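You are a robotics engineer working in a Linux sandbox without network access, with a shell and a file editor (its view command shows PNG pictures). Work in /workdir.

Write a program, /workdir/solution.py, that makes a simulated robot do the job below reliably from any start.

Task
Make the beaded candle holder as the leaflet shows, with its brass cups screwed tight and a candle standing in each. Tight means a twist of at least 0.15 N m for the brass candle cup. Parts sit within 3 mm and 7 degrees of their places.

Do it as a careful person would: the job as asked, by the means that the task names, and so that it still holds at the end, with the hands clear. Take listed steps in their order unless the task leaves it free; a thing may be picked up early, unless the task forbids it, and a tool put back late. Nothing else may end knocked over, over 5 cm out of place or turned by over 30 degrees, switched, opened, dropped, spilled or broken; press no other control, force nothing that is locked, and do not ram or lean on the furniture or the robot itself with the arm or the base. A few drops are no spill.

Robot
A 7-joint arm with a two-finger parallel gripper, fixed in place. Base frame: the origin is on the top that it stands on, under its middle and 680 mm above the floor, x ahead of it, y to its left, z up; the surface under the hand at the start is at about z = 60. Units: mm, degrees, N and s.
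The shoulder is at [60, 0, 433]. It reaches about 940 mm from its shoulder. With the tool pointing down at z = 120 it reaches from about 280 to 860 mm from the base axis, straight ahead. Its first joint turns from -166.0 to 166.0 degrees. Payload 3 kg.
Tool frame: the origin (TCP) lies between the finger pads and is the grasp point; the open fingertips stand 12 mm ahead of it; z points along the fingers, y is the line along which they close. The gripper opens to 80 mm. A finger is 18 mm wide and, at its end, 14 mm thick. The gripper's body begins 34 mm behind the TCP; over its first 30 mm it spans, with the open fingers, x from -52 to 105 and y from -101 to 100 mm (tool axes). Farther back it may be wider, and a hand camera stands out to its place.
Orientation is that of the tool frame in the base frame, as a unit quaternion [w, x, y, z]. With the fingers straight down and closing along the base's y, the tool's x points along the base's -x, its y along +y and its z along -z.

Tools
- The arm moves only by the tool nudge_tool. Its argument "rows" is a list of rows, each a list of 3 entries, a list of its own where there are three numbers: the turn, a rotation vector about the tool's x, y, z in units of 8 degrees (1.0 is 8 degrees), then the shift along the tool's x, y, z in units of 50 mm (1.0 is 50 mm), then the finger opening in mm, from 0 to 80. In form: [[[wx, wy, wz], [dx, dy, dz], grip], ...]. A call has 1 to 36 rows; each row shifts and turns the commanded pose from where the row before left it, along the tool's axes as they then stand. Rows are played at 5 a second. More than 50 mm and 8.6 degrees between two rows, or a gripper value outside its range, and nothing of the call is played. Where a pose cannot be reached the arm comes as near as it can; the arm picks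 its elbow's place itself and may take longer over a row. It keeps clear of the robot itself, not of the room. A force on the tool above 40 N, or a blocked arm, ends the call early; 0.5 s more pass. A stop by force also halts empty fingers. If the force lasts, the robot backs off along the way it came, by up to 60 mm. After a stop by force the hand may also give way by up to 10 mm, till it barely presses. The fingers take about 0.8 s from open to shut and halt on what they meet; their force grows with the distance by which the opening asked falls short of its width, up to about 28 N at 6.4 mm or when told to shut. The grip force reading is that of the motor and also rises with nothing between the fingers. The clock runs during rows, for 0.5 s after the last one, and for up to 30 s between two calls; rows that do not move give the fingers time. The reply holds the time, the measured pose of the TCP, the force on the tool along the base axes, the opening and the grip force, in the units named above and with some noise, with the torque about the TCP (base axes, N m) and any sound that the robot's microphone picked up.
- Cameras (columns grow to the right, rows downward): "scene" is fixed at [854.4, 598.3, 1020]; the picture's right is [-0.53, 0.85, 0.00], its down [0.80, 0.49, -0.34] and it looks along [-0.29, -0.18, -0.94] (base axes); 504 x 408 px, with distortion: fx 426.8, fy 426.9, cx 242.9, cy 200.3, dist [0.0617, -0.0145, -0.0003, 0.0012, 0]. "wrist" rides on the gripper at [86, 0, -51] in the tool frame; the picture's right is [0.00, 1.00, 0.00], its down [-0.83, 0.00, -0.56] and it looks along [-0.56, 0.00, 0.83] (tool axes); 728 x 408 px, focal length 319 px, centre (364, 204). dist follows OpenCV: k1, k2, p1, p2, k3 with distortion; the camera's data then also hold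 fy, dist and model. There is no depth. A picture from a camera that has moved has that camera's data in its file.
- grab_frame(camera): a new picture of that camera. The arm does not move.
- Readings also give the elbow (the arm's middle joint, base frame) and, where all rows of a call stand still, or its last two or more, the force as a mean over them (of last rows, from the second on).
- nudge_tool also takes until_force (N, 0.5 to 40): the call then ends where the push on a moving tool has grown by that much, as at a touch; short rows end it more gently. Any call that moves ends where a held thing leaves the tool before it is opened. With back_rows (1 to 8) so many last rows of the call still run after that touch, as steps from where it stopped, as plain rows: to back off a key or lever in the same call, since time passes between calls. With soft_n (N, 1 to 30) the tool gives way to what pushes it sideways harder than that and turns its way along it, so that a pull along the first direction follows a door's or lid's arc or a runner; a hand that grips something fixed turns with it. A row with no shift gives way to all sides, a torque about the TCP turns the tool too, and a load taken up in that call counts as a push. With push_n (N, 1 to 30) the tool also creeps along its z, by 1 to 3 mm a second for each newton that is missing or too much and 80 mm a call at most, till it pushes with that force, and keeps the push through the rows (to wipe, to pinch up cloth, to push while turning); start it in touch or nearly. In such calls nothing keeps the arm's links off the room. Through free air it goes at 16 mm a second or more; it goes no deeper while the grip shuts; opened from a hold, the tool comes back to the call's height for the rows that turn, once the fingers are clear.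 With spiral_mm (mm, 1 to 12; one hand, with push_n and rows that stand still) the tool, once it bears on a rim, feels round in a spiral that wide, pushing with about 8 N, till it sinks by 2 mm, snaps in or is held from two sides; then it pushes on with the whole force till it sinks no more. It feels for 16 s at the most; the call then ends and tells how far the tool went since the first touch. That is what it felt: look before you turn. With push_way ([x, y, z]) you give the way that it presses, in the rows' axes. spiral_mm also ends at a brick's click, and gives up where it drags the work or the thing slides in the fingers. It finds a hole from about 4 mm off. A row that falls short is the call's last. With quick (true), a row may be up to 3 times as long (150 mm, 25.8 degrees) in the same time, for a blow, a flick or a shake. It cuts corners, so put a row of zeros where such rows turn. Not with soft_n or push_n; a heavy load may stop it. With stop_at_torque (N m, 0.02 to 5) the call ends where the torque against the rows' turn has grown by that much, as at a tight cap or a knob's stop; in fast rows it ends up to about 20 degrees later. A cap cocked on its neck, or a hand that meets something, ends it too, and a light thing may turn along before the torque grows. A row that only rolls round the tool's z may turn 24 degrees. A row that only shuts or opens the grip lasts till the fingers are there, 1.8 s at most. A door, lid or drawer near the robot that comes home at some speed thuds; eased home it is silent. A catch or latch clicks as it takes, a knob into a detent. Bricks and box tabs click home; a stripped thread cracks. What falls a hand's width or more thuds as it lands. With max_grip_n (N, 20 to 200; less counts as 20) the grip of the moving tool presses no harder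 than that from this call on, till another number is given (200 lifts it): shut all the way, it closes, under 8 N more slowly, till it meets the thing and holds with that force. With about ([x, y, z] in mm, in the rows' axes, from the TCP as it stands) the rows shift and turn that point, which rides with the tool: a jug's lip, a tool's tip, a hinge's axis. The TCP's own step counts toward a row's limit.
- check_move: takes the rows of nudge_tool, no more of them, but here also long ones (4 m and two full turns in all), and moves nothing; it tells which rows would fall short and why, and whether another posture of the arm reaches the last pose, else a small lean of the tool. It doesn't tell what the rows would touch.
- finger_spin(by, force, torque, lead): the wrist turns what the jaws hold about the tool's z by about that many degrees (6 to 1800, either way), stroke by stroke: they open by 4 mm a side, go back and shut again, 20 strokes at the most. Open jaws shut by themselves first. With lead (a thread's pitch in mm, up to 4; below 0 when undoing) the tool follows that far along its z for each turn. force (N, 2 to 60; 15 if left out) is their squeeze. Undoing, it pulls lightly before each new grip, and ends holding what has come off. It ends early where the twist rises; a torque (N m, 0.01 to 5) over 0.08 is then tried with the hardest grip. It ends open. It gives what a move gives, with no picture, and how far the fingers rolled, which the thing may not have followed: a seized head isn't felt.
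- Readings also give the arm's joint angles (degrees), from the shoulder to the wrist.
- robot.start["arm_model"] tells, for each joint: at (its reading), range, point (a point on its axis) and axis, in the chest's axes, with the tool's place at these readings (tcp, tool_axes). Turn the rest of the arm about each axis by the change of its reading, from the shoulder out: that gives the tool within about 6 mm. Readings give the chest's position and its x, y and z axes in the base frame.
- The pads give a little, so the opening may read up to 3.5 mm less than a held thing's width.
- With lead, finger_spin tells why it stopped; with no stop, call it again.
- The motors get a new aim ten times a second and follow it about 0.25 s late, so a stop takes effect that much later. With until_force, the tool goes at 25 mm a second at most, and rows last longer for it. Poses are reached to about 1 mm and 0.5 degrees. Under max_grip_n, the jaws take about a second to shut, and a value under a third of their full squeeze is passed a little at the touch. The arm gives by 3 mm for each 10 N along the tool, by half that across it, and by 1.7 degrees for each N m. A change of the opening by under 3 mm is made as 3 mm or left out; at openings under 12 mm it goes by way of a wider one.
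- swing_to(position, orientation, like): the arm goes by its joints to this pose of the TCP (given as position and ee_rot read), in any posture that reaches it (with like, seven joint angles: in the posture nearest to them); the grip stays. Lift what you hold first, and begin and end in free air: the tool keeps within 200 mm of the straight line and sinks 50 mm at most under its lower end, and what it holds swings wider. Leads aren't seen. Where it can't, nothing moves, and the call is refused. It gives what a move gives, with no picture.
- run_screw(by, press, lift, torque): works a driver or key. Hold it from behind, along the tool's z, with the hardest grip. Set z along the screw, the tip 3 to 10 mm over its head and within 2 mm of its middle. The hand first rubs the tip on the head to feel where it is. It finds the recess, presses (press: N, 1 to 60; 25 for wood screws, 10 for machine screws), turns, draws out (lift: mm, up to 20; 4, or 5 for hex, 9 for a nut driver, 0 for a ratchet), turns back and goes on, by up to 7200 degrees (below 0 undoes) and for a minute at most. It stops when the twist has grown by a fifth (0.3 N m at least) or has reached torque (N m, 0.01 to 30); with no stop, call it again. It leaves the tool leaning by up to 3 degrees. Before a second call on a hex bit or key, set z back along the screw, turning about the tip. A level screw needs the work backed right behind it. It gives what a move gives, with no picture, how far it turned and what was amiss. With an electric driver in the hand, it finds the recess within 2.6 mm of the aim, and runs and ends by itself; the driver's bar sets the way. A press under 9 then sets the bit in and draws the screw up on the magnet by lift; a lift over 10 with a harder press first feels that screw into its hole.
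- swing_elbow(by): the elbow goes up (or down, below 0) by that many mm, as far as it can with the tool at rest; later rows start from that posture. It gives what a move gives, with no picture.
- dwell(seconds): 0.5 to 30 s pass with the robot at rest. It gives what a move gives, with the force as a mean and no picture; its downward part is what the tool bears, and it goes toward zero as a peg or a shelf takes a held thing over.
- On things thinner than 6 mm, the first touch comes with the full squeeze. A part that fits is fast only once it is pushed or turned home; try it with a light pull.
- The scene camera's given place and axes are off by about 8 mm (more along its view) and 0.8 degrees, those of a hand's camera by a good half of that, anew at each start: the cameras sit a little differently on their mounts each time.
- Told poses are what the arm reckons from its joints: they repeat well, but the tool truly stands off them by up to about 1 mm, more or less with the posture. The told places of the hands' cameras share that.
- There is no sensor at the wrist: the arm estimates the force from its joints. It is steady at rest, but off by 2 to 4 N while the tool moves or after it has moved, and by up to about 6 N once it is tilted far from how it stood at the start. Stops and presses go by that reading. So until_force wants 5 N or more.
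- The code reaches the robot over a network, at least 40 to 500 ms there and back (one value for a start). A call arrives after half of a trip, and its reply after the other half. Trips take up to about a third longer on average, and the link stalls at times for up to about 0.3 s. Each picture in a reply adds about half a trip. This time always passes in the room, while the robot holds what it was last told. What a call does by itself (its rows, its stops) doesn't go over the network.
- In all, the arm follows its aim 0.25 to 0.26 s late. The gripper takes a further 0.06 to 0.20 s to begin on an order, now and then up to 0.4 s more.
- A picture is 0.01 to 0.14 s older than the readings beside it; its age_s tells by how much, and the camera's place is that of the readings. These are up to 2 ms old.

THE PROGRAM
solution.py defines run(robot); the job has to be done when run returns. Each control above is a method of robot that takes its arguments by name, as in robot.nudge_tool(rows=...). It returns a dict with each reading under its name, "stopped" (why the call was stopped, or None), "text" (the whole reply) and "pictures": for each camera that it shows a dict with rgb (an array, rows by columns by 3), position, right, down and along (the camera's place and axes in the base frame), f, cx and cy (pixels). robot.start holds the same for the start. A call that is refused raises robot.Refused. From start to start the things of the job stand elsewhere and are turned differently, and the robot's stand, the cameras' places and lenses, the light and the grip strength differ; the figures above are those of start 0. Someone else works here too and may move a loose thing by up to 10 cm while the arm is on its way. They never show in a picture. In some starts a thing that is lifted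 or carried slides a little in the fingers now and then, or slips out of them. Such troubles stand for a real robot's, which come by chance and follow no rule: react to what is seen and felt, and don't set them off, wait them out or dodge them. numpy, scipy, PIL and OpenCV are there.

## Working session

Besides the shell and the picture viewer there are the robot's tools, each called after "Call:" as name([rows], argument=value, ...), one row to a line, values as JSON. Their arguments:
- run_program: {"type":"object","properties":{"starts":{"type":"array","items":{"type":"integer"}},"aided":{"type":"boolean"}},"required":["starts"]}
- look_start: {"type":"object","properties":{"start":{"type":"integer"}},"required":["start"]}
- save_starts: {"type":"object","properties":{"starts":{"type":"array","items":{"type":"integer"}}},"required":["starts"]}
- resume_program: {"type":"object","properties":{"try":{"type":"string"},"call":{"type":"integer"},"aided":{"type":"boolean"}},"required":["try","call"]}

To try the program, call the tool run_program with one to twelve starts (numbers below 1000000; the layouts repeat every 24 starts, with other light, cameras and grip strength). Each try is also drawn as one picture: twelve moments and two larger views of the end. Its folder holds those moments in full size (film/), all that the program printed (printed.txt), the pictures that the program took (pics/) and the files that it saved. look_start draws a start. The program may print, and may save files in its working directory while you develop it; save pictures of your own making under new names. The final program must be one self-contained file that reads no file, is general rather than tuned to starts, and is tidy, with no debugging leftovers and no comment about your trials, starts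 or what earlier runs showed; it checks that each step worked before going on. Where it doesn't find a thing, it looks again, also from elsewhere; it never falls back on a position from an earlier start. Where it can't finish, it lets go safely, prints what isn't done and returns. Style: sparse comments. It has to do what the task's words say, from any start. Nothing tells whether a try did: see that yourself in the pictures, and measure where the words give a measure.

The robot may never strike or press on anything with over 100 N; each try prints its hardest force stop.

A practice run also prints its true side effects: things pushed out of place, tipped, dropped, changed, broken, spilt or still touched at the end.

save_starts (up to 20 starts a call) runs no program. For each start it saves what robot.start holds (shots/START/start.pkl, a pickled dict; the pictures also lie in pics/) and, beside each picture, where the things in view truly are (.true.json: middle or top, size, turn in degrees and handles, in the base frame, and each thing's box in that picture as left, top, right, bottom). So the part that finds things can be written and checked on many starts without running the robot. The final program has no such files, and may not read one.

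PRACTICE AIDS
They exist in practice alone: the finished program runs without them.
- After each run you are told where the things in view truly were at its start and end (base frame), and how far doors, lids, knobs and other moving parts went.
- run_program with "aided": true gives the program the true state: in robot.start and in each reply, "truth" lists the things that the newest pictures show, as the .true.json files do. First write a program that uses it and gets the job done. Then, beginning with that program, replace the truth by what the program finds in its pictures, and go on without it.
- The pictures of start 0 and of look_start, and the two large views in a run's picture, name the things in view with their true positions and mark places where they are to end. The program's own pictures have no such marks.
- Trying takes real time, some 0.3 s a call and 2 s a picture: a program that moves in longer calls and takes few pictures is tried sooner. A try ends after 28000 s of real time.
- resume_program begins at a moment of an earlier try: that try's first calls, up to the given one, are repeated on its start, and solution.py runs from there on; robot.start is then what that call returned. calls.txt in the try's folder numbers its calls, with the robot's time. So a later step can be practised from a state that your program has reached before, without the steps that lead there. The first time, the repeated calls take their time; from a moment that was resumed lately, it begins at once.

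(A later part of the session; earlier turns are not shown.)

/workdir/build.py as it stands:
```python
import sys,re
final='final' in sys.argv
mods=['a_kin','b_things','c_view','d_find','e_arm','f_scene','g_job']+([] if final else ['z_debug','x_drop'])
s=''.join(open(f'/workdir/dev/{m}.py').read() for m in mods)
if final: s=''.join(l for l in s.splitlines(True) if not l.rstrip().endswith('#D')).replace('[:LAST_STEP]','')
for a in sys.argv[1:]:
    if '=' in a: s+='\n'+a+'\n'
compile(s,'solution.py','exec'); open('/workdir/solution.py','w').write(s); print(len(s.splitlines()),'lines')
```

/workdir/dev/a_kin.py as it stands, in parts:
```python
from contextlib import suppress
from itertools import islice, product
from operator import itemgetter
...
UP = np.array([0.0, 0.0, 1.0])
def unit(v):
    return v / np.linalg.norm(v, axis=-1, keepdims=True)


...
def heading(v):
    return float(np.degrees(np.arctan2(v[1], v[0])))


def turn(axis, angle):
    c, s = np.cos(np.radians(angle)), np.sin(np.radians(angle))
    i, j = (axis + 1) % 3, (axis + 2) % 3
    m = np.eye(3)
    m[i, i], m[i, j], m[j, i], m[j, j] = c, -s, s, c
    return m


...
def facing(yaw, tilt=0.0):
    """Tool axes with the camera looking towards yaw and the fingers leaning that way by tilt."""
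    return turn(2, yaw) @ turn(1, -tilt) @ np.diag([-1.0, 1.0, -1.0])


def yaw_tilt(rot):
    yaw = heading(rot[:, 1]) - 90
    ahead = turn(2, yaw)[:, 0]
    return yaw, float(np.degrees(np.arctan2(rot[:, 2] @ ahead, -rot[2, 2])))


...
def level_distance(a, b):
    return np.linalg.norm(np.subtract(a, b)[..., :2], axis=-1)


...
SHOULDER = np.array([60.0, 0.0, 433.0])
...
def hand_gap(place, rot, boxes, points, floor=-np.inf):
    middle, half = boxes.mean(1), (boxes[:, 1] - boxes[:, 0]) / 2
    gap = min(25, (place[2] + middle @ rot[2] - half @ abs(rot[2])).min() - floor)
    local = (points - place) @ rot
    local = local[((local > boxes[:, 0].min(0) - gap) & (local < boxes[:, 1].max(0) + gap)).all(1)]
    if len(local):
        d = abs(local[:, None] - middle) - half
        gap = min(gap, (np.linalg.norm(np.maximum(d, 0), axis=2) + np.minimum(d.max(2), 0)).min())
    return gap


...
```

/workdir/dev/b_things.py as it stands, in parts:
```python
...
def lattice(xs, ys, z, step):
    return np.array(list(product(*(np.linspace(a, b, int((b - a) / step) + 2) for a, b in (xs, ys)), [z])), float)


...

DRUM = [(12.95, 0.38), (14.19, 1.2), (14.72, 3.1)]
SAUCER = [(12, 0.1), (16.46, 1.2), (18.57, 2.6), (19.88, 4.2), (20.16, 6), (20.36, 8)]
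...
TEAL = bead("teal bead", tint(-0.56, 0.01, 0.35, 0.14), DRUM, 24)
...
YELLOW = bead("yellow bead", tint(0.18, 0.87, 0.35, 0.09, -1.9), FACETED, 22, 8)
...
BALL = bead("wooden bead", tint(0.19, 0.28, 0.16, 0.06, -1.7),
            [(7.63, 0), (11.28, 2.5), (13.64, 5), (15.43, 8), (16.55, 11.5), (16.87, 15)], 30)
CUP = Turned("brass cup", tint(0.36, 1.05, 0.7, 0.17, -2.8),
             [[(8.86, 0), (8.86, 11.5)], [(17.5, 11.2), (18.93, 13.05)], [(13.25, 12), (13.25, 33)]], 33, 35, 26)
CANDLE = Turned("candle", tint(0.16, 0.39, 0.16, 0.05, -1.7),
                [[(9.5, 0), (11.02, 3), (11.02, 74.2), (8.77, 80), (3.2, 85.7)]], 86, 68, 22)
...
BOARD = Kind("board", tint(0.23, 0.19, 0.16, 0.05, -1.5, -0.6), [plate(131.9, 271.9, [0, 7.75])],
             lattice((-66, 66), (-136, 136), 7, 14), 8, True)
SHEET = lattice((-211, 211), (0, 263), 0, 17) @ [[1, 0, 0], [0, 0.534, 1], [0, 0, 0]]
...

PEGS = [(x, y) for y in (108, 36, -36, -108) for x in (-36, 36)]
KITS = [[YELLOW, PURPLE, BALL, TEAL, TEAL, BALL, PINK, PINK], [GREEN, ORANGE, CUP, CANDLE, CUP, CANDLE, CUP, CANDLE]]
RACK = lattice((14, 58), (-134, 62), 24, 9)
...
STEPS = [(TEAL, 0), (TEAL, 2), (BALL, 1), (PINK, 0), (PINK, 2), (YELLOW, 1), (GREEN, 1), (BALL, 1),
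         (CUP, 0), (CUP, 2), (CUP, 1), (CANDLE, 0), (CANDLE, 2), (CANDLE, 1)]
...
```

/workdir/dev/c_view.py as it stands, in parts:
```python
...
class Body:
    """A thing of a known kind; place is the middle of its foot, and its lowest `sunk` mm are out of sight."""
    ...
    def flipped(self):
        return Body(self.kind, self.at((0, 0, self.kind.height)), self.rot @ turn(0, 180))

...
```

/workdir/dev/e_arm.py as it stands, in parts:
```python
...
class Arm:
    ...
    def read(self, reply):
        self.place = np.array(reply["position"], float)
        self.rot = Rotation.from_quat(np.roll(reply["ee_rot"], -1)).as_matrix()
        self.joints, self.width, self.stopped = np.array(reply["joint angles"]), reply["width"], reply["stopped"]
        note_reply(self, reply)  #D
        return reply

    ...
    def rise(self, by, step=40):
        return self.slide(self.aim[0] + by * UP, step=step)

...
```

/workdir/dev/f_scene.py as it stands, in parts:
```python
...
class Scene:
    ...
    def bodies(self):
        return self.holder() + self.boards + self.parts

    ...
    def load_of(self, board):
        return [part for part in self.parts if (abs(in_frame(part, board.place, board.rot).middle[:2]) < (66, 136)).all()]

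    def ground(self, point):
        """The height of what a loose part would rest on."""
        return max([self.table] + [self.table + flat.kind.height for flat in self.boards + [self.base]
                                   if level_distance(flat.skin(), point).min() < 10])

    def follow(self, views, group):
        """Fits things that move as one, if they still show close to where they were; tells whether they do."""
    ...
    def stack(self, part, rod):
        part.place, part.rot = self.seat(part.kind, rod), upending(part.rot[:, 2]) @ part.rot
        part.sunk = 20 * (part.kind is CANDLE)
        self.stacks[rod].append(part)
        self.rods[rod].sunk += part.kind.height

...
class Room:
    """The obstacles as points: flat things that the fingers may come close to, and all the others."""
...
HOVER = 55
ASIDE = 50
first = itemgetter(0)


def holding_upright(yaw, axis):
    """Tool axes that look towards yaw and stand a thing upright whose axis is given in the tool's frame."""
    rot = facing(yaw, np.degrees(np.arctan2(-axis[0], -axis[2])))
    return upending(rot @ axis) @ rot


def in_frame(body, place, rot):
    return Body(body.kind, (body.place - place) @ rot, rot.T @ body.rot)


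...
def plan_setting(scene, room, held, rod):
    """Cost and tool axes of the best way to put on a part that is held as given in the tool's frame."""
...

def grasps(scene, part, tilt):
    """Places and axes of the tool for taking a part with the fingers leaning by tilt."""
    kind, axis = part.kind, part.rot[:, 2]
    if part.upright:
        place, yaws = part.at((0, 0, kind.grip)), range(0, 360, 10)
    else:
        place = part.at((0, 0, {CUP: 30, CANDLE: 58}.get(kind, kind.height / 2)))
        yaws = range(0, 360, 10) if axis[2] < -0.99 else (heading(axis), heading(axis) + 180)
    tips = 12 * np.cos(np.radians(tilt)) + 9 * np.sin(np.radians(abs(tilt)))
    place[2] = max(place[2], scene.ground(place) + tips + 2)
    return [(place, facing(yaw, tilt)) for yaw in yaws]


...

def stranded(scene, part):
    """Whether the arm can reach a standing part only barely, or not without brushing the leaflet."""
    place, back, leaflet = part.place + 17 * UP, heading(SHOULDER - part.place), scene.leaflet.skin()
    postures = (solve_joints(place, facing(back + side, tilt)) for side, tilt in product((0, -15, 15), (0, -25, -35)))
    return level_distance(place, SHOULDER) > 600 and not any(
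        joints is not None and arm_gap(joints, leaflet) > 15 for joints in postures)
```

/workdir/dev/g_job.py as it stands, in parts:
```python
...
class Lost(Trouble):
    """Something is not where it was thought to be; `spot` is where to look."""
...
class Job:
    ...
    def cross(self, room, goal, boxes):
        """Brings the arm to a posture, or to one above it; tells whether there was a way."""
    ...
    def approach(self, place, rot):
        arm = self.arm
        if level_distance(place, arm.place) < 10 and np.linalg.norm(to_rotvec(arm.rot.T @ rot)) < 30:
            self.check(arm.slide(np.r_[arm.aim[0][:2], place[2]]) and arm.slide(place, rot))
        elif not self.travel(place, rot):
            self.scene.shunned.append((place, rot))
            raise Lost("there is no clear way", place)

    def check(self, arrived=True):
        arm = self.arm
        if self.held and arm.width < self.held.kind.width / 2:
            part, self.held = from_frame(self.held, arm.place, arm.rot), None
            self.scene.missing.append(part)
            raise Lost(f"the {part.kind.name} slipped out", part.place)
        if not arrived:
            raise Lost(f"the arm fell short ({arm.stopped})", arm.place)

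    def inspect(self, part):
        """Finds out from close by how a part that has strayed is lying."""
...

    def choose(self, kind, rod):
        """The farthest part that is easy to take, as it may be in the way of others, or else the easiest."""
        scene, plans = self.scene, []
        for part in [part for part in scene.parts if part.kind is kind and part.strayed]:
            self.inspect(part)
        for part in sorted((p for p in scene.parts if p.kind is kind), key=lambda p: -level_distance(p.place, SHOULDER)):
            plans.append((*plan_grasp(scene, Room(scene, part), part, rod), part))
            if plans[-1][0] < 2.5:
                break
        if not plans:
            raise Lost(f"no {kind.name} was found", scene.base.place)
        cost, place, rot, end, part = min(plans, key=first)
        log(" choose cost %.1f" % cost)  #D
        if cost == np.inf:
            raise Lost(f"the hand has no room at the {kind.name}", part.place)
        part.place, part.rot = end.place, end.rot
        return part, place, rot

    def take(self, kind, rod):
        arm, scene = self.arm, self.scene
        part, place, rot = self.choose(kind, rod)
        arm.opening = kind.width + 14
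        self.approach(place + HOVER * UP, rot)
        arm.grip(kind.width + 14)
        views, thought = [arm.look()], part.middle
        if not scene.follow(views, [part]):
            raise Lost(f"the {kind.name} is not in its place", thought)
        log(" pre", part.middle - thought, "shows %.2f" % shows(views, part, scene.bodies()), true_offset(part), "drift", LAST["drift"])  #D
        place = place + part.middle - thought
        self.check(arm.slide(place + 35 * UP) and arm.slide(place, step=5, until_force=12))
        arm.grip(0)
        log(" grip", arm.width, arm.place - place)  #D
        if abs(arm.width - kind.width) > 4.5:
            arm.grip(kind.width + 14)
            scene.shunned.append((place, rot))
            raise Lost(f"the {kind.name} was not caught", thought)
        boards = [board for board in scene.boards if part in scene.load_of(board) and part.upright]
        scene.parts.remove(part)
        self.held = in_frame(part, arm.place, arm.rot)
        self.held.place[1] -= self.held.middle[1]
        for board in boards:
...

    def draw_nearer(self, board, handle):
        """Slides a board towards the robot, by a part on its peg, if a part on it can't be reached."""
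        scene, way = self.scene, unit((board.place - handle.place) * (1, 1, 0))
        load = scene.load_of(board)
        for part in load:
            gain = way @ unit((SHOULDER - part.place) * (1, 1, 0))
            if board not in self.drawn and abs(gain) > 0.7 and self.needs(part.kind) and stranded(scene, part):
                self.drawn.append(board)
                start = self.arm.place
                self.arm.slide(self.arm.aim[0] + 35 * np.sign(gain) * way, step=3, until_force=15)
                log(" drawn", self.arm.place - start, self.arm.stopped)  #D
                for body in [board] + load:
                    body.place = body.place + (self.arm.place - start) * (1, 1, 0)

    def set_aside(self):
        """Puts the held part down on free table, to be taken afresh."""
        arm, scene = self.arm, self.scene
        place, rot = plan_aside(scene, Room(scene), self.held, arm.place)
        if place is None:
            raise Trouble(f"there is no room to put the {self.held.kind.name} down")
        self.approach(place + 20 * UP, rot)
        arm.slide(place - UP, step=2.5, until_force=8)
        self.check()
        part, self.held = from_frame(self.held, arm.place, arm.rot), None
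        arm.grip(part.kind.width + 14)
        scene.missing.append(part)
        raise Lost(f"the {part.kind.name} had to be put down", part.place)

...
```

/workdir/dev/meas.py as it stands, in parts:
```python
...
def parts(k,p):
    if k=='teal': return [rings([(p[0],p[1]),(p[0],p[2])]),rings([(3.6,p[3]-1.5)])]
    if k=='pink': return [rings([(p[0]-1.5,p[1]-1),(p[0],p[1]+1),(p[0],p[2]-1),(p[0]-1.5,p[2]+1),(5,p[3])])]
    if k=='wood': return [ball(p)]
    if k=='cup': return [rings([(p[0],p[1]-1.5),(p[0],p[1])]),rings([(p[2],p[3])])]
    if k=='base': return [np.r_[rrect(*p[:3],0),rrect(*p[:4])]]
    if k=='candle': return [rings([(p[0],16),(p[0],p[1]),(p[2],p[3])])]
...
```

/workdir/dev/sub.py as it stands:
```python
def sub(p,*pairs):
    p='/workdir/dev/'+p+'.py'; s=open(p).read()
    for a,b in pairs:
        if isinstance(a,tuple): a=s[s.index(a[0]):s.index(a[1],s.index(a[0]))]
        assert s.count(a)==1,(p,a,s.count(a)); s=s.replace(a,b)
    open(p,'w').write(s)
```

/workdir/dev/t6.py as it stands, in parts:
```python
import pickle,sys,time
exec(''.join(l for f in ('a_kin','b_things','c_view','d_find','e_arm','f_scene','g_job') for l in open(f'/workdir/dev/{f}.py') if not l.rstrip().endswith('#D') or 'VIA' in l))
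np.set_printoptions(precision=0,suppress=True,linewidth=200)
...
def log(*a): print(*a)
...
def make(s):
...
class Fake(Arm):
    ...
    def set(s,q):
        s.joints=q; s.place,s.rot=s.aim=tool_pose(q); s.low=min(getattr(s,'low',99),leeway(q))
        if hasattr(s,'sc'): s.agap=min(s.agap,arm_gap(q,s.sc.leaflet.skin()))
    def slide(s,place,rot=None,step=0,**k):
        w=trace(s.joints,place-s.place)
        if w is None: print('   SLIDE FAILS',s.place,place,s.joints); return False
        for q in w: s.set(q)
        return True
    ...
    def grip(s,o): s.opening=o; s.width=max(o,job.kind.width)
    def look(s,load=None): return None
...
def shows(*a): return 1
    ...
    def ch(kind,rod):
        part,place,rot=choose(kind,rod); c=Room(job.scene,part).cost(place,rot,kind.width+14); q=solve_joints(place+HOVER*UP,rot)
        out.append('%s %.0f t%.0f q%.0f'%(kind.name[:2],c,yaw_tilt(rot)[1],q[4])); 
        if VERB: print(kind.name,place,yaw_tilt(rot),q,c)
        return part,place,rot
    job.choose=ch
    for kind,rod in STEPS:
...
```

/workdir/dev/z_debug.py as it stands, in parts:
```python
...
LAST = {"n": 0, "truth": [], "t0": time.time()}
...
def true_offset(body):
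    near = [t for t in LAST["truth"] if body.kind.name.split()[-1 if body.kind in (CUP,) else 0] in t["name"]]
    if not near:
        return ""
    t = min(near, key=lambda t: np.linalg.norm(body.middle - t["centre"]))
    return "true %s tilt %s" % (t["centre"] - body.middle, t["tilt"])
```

View /workdir/v/m.png

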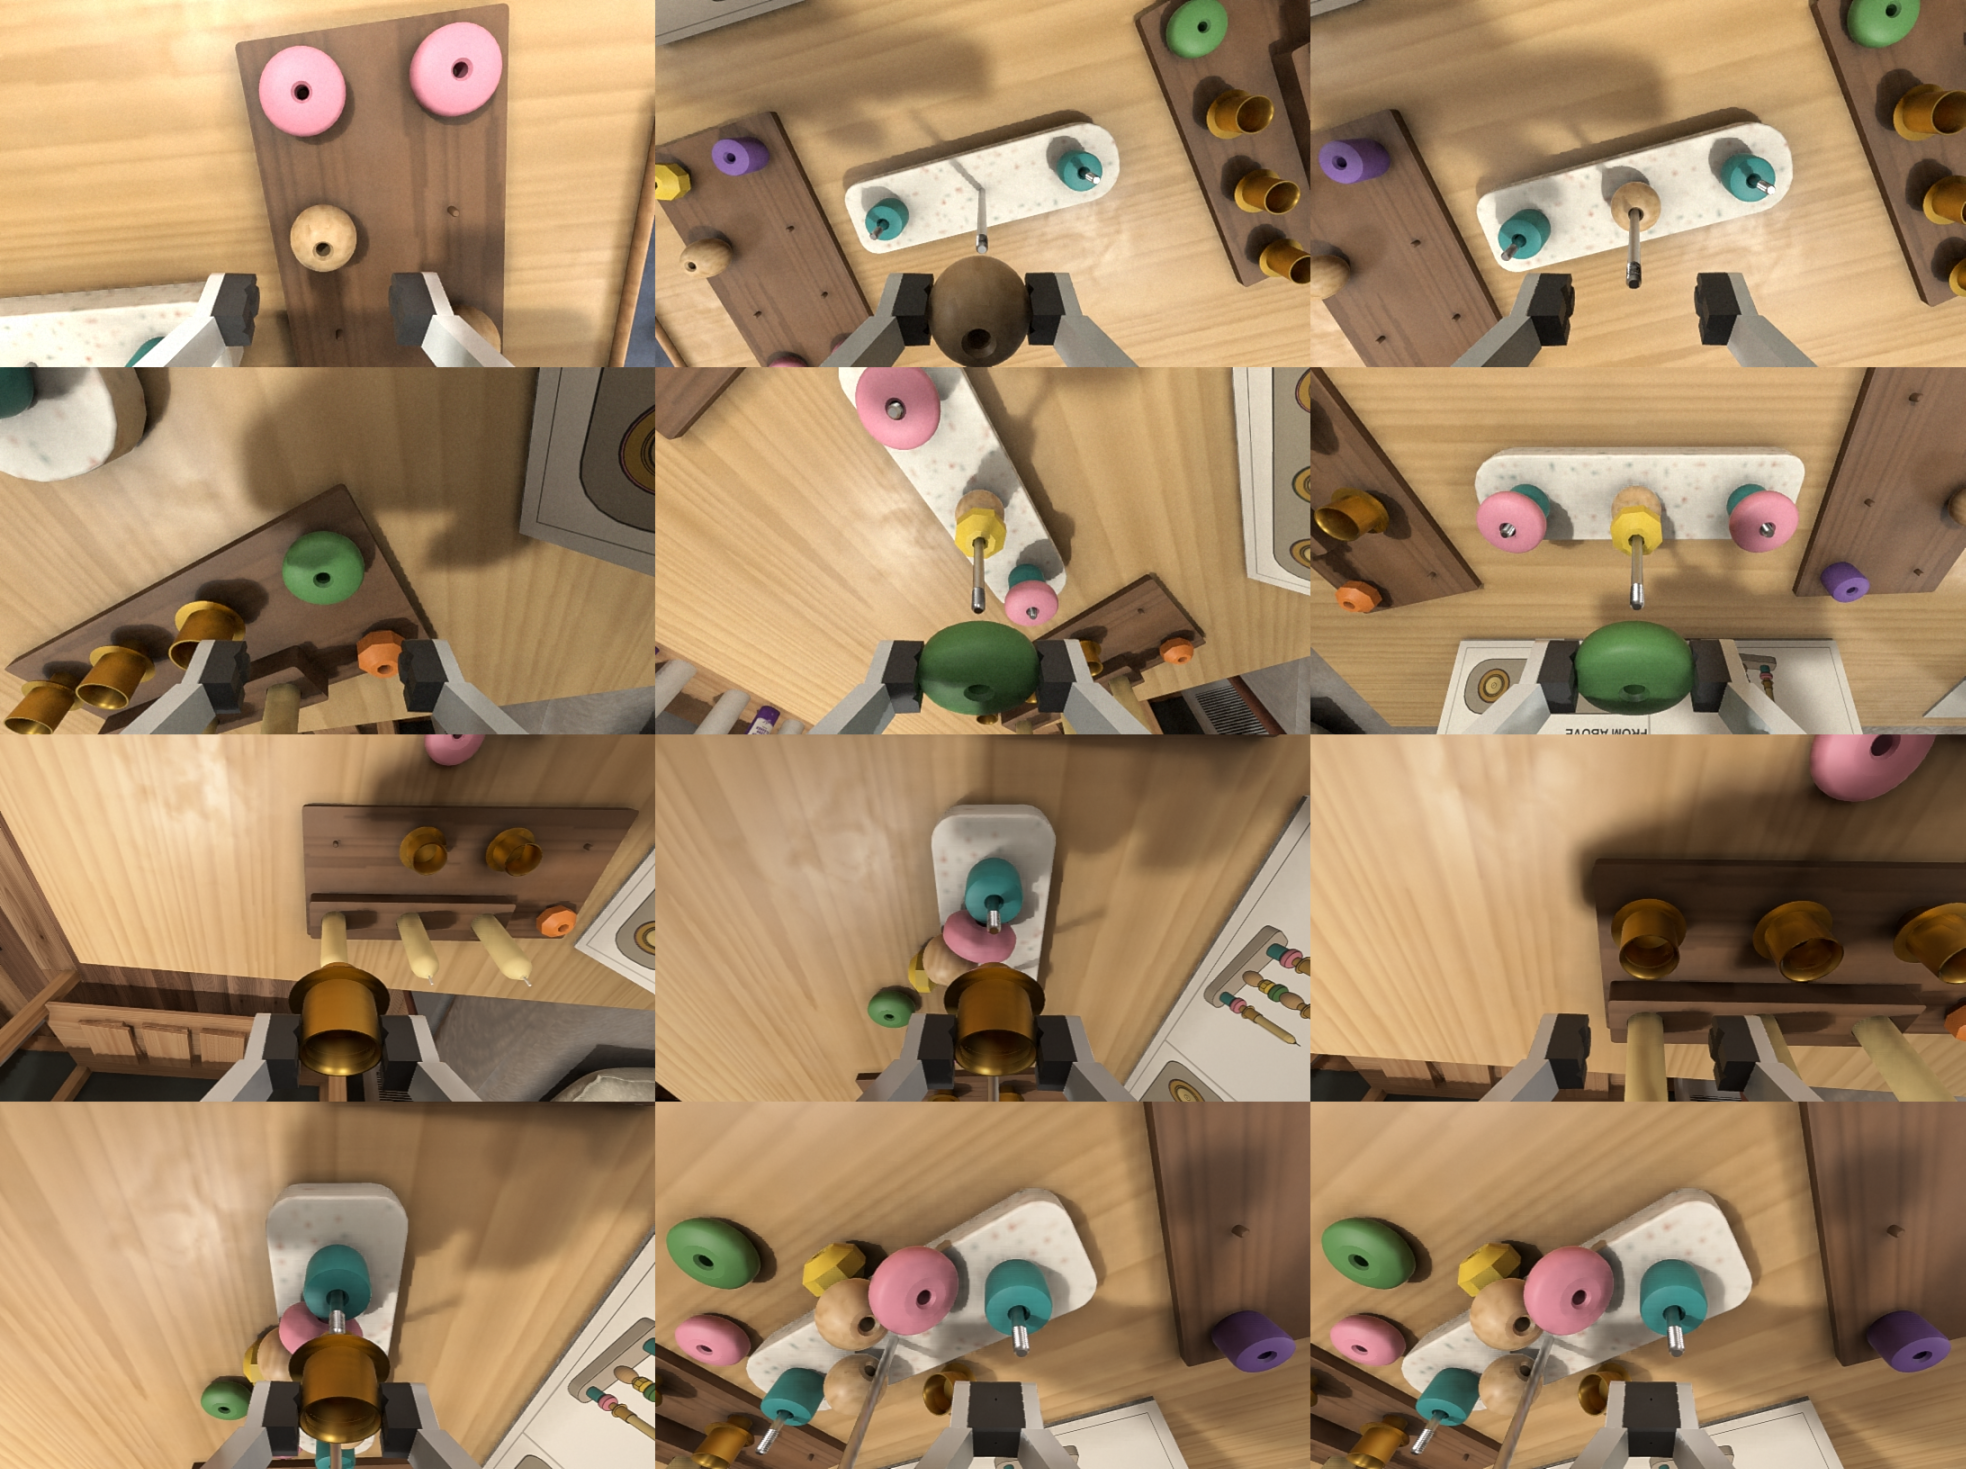

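```bash
cd /workdir && cp -r dev dev_bak_026 && cat > /tmp/ed.py <<'EOF'
import sys; sys.path.insert(0,'/workdir/dev')
from sub import sub
sub('a_kin',("from contextlib import suppress\n","from collections import namedtuple\nfrom contextlib import suppress\n"))
sub('b_things',("PEGS = [(x, y) for y in (108, 36, -36, -108) for x in (-36, 36)]\n",""),
 ("DRUM = [","PEGS = [(x, y) for y in (108, 36, -36, -108) for x in (-36, 36)]\nDRUM = ["),
 ("lattice((-66, 66), (-136, 136), 7, 14), 8, True)","np.vstack([lattice((-66, 66), (-136, 136), 7, 14), np.c_[PEGS, np.full(8, 15)]]), 8, True)"))
sub('f_scene',
("first = itemgetter(0)\n","first = itemgetter(0)\nGrasp = namedtuple(\"Grasp\", \"cost place rot opening part rough\", defaults=[None] * 5)\n"),
(("def grasps(","def stranded("),'''def tip_depth(tilt):
    return 12 * np.cos(np.radians(tilt)) + 9 * np.sin(np.radians(abs(tilt)))


def grasps(scene, part, tilt):
    """Places and axes of the tool for taking a part across its axis, with the fingers leaning by tilt."""
    kind, axis = part.kind, part.rot[:, 2]
    level = kind.grip if part.upright else {CUP: 30, CANDLE: 58}.get(kind, kind.height / 2)
    place = part.at((0, 0, level))
    place[2] = max(place[2], scene.ground(place) + tip_depth(tilt) + 2)
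    rots = (facing(side + heading(axis) * (not part.upright), tilt) for side in range(0, 360, 10))
    return [(place, rot) for rot in rots if abs(rot[:, 1] @ axis) < 0.15]


def plan_grasp(scene, room, part, rod):
    """The best grasp. One from which the part can't be put on costs at least ASIDE."""
    kind, best = part.kind, Grasp(np.inf)
    liked, opening = -20 if kind is BALL else 0, kind.width + 14
    ends = [part] if part.upright or kind in (CUP, CANDLE) else [part, part.flipped()]
    for tilt in sorted(range(-45, 26, 5), key=lambda t: abs(t - liked)):
        lean = (abs(tilt - liked) + 2 * max(0, tilt - 10)) / 10 * (1 + (kind is CUP)) * part.upright
        options = [(lean + room.cost(*pose, opening), *pose) for pose in grasps(scene, part, tilt) if lean < best.cost]
        for (cost, place, rot), end in product(sorted(options, key=first)[:2 - part.upright], ends):
            if cost < best.cost:
                held = in_frame(end, place, rot)
                slant = abs(yaw_tilt(holding_upright(0, held.rot[:, 2]))[1])
                cost += min(plan_setting(scene, room, held, rod)[0], ASIDE) + slant / 10 * (not part.upright)
                best = min(best, Grasp(cost, place, rot, opening, end, False), key=first)
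    return best if best.cost < np.inf else plan_rough_grasp(scene, room, part)


def plan_rough_grasp(scene, room, part):
    """Any grasp that gets a part out of a tight spot."""
    kind, best, skin = part.kind, Grasp(np.inf), part.skin()
    for level, side in product((18, 43, 68) if kind is CANDLE else [kind.height / 2], range(0, 360, 15)):
        yaw, middle = heading(part.rot[:, 2]) + side, part.at((0, 0, level))
        along, across, _ = ((skin - middle) @ turn(2, yaw)).T
        across = across[abs(along) < 16]
        middle += turn(2, yaw)[:, 1] * (across.max() + across.min()) / 2
        skew = 12 * abs(np.sin(np.radians(2 * side))) * (kind is not BALL and not part.upright)
        for tilt, bite in product((0, -20, -40, 20), (3, 6, 10)):
            place, rot = middle + (tip_depth(tilt) - bite) * UP, facing(yaw, tilt)
            cost, opening = 2 * ASIDE + skew + 40 / bite + abs(tilt) / 10, np.ptp(across) + 9
            if cost < best.cost and opening < 60:
                best = min(best, Grasp(cost + room.cost(place, rot, opening), place, rot, opening, part, True), key=first)
    return best


def plan_aside(scene, room, held, hand, tilts):
    """A tool pose that sets a held part down on free table, as upright as the tilts allow."""
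    spots = scene.base.place + lattice((-300, 300), (-300, 300), 0, 25)
    things = np.vstack([room.flat, room.tall])
    spots = [spot for spot in spots if level_distance(things, spot).min() > 70 and
             level_distance(scene.leaflet.skin(), spot).min() > 130]
    best = np.inf, None, None
    for spot in sorted(spots, key=lambda s: level_distance(s, hand) + 2 * abs(level_distance(s, SHOULDER) - 550))[:8]:
        for tilt, yaw in product(tilts, range(0, 360, 45)):
            rot = facing(yaw, tilt)
            lean = np.degrees(np.arccos(np.clip(rot[2] @ held.rot[:, 2], -1, 1)))
            place = spot + max(1 - (held.skin() @ rot[2]).min(), tip_depth(tilt) + 2) * UP
            if lean < best[0]:
                best = min(best, (lean + room.cost(place, rot, held.kind.width + 14), place, rot), key=first)
    return best[1:]


'''))
sub('g_job',
("arm.width < self.held.kind.width / 2:","arm.width < 9:"),
(("    def choose(","    def draw_nearer("),'''    def choose(self, kind, rod):
        """The farthest part that is easy to take, as it may be in the way of others, or else the easiest."""
        scene, plans = self.scene, []
        for part in [part for part in scene.parts if part.kind is kind and part.strayed]:
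            self.inspect(part)
        for part in sorted((p for p in scene.parts if p.kind is kind), key=lambda p: -level_distance(p.place, SHOULDER)):
            plans.append((plan_grasp(scene, Room(scene, part), part, rod), part))
            if plans[-1][0].cost < 2.5:
                break
        if not plans:
            raise Lost(f"no {kind.name} was found", scene.base.place)
        grasp, part = min(plans, key=lambda plan: plan[0].cost)
        log(" choose cost %.1f" % grasp.cost, "ROUGH" * bool(grasp.rough))  #D
        if grasp.cost == np.inf:
            raise Lost(f"the hand has no room at the {kind.name}", part.place)
        part.place, part.rot = grasp.part.place, grasp.part.rot
        return grasp._replace(part=part)

    def take(self, kind, rod):
        arm, scene = self.arm, self.scene
        _, place, rot, opening, part, rough = self.choose(kind, rod)
        arm.opening = opening
        self.approach(place + HOVER * UP, rot)
        arm.grip(opening)
        views, thought = [arm.look()], part.middle
        if not scene.follow(views, [part]):
            raise Lost(f"the {kind.name} is not in its place", thought)
        log(" pre", part.middle - thought, "shows %.2f" % shows(views, part, scene.bodies()), true_offset(part), "drift", LAST["drift"])  #D
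        place = place + part.middle - thought
        reached = arm.slide(place + 35 * UP) and arm.slide(place, step=5, until_force=12)
        if reached:
            arm.grip(0)
        log(" grip", arm.width, arm.place - place)  #D
        if not reached or (arm.width < 9 if rough else abs(arm.width - kind.width) > 4.5):
            arm.grip(opening)
            scene.shunned.append((place, rot))
            raise Lost(f"the {kind.name} was not caught", thought)
        boards = [board for board in scene.boards if part in scene.load_of(board) and part.upright]
        scene.parts.remove(part)
        self.held = in_frame(part, arm.place, arm.rot)
        self.held.place[1] -= self.held.middle[1]
        for board in boards:
            self.draw_nearer(board, part)
        self.check(arm.rise(40, step=10))
        for board in set(boards) & set(self.drawn):
            scene.follow([arm.look(self.held)], [board] + scene.load_of(board))
        if rough:
            self.set_aside([yaw_tilt(rot)[1]])

'''),
("def set_aside(self):","def set_aside(self, tilts=range(-45, 26, 5)):"),
("self.held, arm.place)\n        if place is None","self.held, arm.place, tilts)\n        if place is None"),
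)
EOF
python3 /tmp/ed.py && python3 - <<'EOF'
s=open('/workdir/dev/t6.py').read()
s=s.replace("part,place,rot=choose(kind,rod);","g=choose(kind,rod); part,place,rot=g.part,g.place,g.rot;").replace("        return part,place,rot\n","        return g\n")
open('/workdir/dev/t6.py','w').write(s)
open('/workdir/dev/t9.py','w').write('''src=open('/workdir/dev/t6.py').read()
exec(src[:src.index("for s in [int(a)")])
from scipy.spatial import cKDTree
rng=np.random.default_rng(int(sys.argv[1])); N=int(sys.argv[2]); stats={}; bad=[]
def case(rng):
    s=int(rng.integers(24)); i=int(rng.integers(14)); sc=make(s)
    def pop(kind):
        p=max((p for p in sc.parts if p.kind is kind),key=lambda p:level_distance(p.place,SHOULDER)); sc.parts.remove(p); return p
    for kind,rod in STEPS[:i]: sc.stack(pop(kind),rod)
    kind,rod=STEPS[i]; p=pop(kind); room=Room(sc)
    solid=cKDTree(np.vstack([room.tall]+[lattice((-115,115),(-33,33),z,6)@sc.base.rot.T+sc.base.place for z in (4,12,20)]+[sc.boards[1].at(RACK-(0,0,z)) for z in (2,12)]))
    edge=cKDTree(np.vstack([lattice((-66,66),(-136,136),7,5)@b.rot.T+b.place for b in sc.boards]))
    while True:
        if kind is BALL: R=Rotation.random(random_state=rng).as_matrix()
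        else:
            leans={CUP:(51,106,106,180,0),CANDLE:(90,),YELLOW:(0,44,90),TEAL:(0,90,90)}.get(kind,(0,0,0,90))
            R=turn(2,rng.uniform(0,360))@turn(1,rng.choice(leans))
        if kind not in (CUP,CANDLE) and R[2,2]<0: R=R@turn(0,180)
        spot=p.place+rng.uniform(0,1)**3*(sc.rods[rod].place-p.place)+rng.normal(0,45,3)
        def at(spot):
            b=Body(kind,(0,0,0),R); g=sc.ground(spot); b.place=np.r_[(spot-b.middle)[:2],g-b.skin()[:,2].min()]
            ok=solid.query(b.skin())[0].min()>3.5 and (g>sc.table or edge.query(b.skin())[0].min()>3) and in_frame(b,sc.leaflet.place,sc.leaflet.rot).middle[1]<0
            return b if ok else None
        b=at(spot)
        if b is None: continue
        d=turn(2,rng.uniform(0,360))[:,0] if kind is BALL or b.upright else unit(np.cross(R[:,2]+1e-6,UP))*rng.choice((-1,1))
        for k in range(int(rng.uniform(0,40))*(not b.upright)):
            n=at(spot+d*2*k)
            if n is None: break
            b=n
        sc.parts.append(b); return s,i,sc,b,rod
if __name__=='__main__':
  for n in range(N):
    s,i,sc,b,rod=case(rng); t=time.time(); g=plan_grasp(sc,Room(sc,b),b,rod)
    c='none' if g.cost==np.inf else 'rough' if g.rough else 'aside' if g.cost>=ASIDE else 'direct'
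    stats.setdefault(b.kind.name,{}).setdefault(c,0); stats[b.kind.name][c]+=1
    if c=='none': print(n,s,i,b.kind.name,b.middle,'lean %.0f'%np.degrees(np.arccos(b.rot[2,2])),'r %.0f'%level_distance(b.middle,SHOULDER),'leaflet',in_frame(b,sc.leaflet.place,sc.leaflet.rot).middle[:2],'base',in_frame(b,sc.base.place,sc.base.rot).middle[:2],'board',in_frame(b,sc.boards[1].place,sc.boards[1].rot).middle[:2],flush=True)
  for k,v in stats.items(): print(k,v)
''')
EOF
(time python3 dev/t9.py 1 150) > /tmp/a.txt 2>&1 & (cd /workdir; python3 dev/t9.py 2 150 > /tmp/b.txt 2>&1); wait; cat /tmp/a.txt /tmp/b.txt
```

```text
14 18 3 pink bead [893. 290.  88.] lean 90 r 882 leaflet [-272. -345.] base [-272. -167.] board [-520. -140.]
73 11 13 candle [407. 626.  71.] lean 90 r 716 leaflet [ 203. -195.] base [310. -61.] board [81.  7.]
90 16 13 candle [420. 307.  71.] lean 90 r 473 leaflet [69. -8.] base [ 75. 155.] board [-157.  180.]
104 20 11 candle [968.  57.  11.] lean 90 r 910 leaflet [ 373. -301.] base [ 373. -123.] board [154.  -8.]
113 22 11 candle [666. 653.  71.] lean 90 r 891 leaflet [ 140. -437.] base [ 146. -263.] board [-153. -209.]
126 14 13 candle [581. 230.  11.] lean 90 r 569 leaflet [  36. -179.] base [-14.  50.] board [-207.  218.]
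wooden bead {'direct': 23, 'rough': 4}
green bead {'direct': 11, 'aside': 1, 'rough': 4}
pink bead {'direct': 16, 'none': 1, 'rough': 1}
candle {'rough': 12, 'aside': 8, 'direct': 8, 'none': 5}
yellow bead {'direct': 7, 'rough': 3}
brass cup {'direct': 13, 'rough': 8, 'aside': 7}
teal bead {'direct': 10, 'rough': 7, 'aside': 1}

real	2m42.317s
user	2m40.872s
sys	0m0.080s
6 11 12 candle [505. 592.  79.] lean 90 r 741 leaflet [ 111. -244.] base [ 217. -106.] board [ -2. -55.]
18 23 8 brass cup [683. 208.  25.] lean 51 r 657 leaflet [ 138. -200.] base [138. -22.] board [-23.  -0.]
74 1 11 candle [954. 211.  11.] lean 90 r 919 leaflet [ 409. -198.] base [409. -19.] board [152. -78.]
79 3 13 candle [937.  70.  11.] lean 90 r 879 leaflet [ 295. -281.] base [ 342. -210.] board [ 124. -100.]
107 7 3 pink bead [889. 307.  76.] lean 0 r 884 leaflet [-265. -336.] base [-257. -176.] board [-522. -123.]
141 13 4 pink bead [879. 347.  68.] lean 0 r 889 leaflet [-210. -371.] base [-221. -197.] board [-467. -154.]
pink bead {'direct': 9, 'rough': 1, 'none': 2}
candle {'direct': 13, 'none': 3, 'rough': 10, 'aside': 4}
wooden bead {'direct': 25, 'rough': 9}
brass cup {'direct': 15, 'aside': 11, 'rough': 10, 'none': 1}
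teal bead {'rough': 5, 'direct': 16}
green bead {'direct': 7, 'rough': 1}
yellow bead {'direct': 7, 'rough': 1}
```

```bash
cd /workdir && python3 build.py "_=install_drops(1.0)" && cat > rep2.sh <<'EOF'
#!/bin/bash
# rep2.sh RUN : recovery report
for d in runs/$1_start*; do echo "== $d $(cat $d/printed.txt | tail -1 | cut -c1-100)"
grep -E "DROP|LOST|STOP|drawn|rematch|search|hole|REFUSED|POSTURE|caught|FAILED|Error|ROUGH|landed|final" $d/log.txt | sed -E 's/ +/ /g; s/the //g; s/ bead//g' | cut -c1-120 | head -${2:-70}
done
EOF
chmod +x rep2.sh
```

```text
1560 lines
```

Call:
run_program(starts=[28,33], aided=true)

```text
start 28: the program ran to its end; ended at 1998 s after 1221 calls; force stops 0; side effects: none; picture: runs/027_start28/film.png
truly, at the start (base frame, mm): teal drum bead middle [695.0, 214.0, 80.0], turned 143.0 degrees; pink saucer bead middle [839.0, 287.0, 76.0], turned 143.0 degrees; wooden ball bead middle [738.0, 272.0, 83.0], turned 143.0 degrees; yellow faceted bead middle [710.0, 113.0, 79.0], turned 143.0 degrees; green saucer bead middle [391.0, 423.0, 76.0], turned 143.0 degrees; wooden ball bead middle [753.0, 171.0, 83.0], turned 143.0 degrees; teal drum bead middle [796.0, 229.0, 80.0], turned 143.0 degrees; pink saucer bead middle [781.0, 330.0, 76.0], turned 143.0 degrees; beeswax candle middle [462.0, 640.0, 111.0], turned 143.0 degrees; beeswax candle middle [419.0, 582.0, 111.0], turned 143.0 degrees; beeswax candle middle [376.0, 524.0, 111.0], turned 143.0 degrees; brass candle cup middle [520.0, 597.0, 85.0], turned 53.0 degrees; brass candle cup middle [477.0, 539.0, 85.0], turned 53.0 degrees; brass candle cup middle [434.0, 481.0, 85.0], turned 53.0 degrees; candle holder leaflet middle [389.0, 170.0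, 193.0], turned 135.0 degrees; orange faceted bead middle [334.0, 466.0, 79.0], turned 143.0 degrees
truly, at the end (base frame, mm): teal drum bead middle [445.0, 489.0, 96.0], turned 149.0 degrees; pink saucer bead middle [444.0, 489.0, 116.0], turned -75.0 degrees; wooden ball bead middle [504.0, 439.0, 167.0], turned -64.0 degrees; green saucer bead middle [505.0, 439.0, 144.0], turned 18.0 degrees; wooden ball bead middle [505.0, 439.0, 99.0], turned 168.0 degrees; pink saucer bead middle [565.0, 389.0, 116.0], turned -54.0 degrees; beeswax candle middle [564.0, 390.0, 183.0], turned 29.0 degrees; beeswax candle middle [444.0, 489.0, 183.0], turned 39.0 degrees; beeswax candle middle [446.0, 620.0, 79.0], turned 131.0 degrees; brass candle cup middle [504.0, 440.0, 202.0], turned 60.0 degrees; brass candle cup middle [564.0, 390.0, 144.0], turned 115.0 degrees; brass candle cup middle [444.0, 489.0, 144.0], turned -32.0 degrees; candle board middle [388.0, 581.0, 72.0], turned 134.0 degrees; orange faceted bead middle [286.0, 530.0, 79.0], turned 134.0 degrees; terrazzo candle base middle [504.0, 440.0, 124.0], turned 140.0 degrees
Stopped: the hand has no room at the candle. Not done: candle on rod 2

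start 33: the program ran to its end; ended at 1514 s after 855 calls; force stops 0; side effects: none; picture: runs/027_start33/film.png
truly, at the start (base frame, mm): teal drum bead middle [363.0, 270.0, 20.0], turned -9.0 degrees; pink saucer bead middle [270.0, 138.0, 16.0], turned -9.0 degrees; wooden ball bead middle [352.0, 198.0, 23.0], turned -9.0 degrees; yellow faceted bead middle [302.0, 352.0, 19.0], turned -9.0 degrees; green saucer bead middle [762.0, 292.0, 16.0], turned -4.0 degrees; wooden ball bead middle [292.0, 280.0, 23.0], turned -9.0 degrees; teal drum bead middle [281.0, 209.0, 20.0], turned -9.0 degrees; pink saucer bead middle [341.0, 127.0, 16.0], turned -9.0 degrees; beeswax candle middle [817.0, 71.0, 51.0], turned -4.0 degrees; beeswax candle middle [822.0, 143.0, 51.0], turned -4.0 degrees; beeswax candle middle [828.0, 215.0, 51.0], turned -4.0 degrees; brass candle cup middle [745.0, 77.0, 25.0], turned -94.0 degrees; brass candle cup middle [750.0, 148.0, 25.0], turned -94.0 degrees; brass candle cup middle [756.0, 220.0, 25.0], turned -94.0 degrees; black stop bar middle [128.0, 314.0, 9.0], turned 90.0 degrees; purple drum bead middle [374.0, 341.0, 20.0], turned -9.0 degrees
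truly, at the end (base frame, mm): pink saucer bead middle [624.0, 199.0, 56.0], turned -119.0 degrees; wooden ball bead middle [546.0, 211.0, 39.0], turned 163.0 degrees; green saucer bead middle [546.0, 211.0, 84.0], turned 115.0 degrees; wooden ball bead middle [546.0, 211.0, 107.0], turned 118.0 degrees; pink saucer bead middle [469.0, 224.0, 56.0], turned -122.0 degrees; beeswax candle middle [816.0, 71.0, 51.0], turned -5.0 degrees; beeswax candle middle [822.0, 143.0, 51.0], turned -5.0 degrees; beeswax candle middle [828.0, 215.0, 51.0], turned -5.0 degrees; brass candle cup middle [623.0, 199.0, 84.0], turned 39.0 degrees; brass candle cup middle [469.0, 224.0, 84.0], turned -61.0 degrees; brass candle cup middle [589.0, 221.0, 41.0], turned -124.0 degrees; terrazzo candle base middle [546.0, 212.0, 64.0], turned -9.0 degrees; candle holder leaflet middle [545.0, 505.0, 133.0], turned 0.0 degrees; purple drum bead middle [373.0, 342.0, 20.0], turned -9.0 degrees; candle board middle [789.0, 182.0, 12.0], turned -5.0 degrees; orange faceted bead middle [834.0, 286.0, 19.0], turned -5.0 degrees
Stopped: the hand has no room at the brass cup. Not done: brass cup on rod 2, candle on rod 1, candle on rod 3, candle on rod 2
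```

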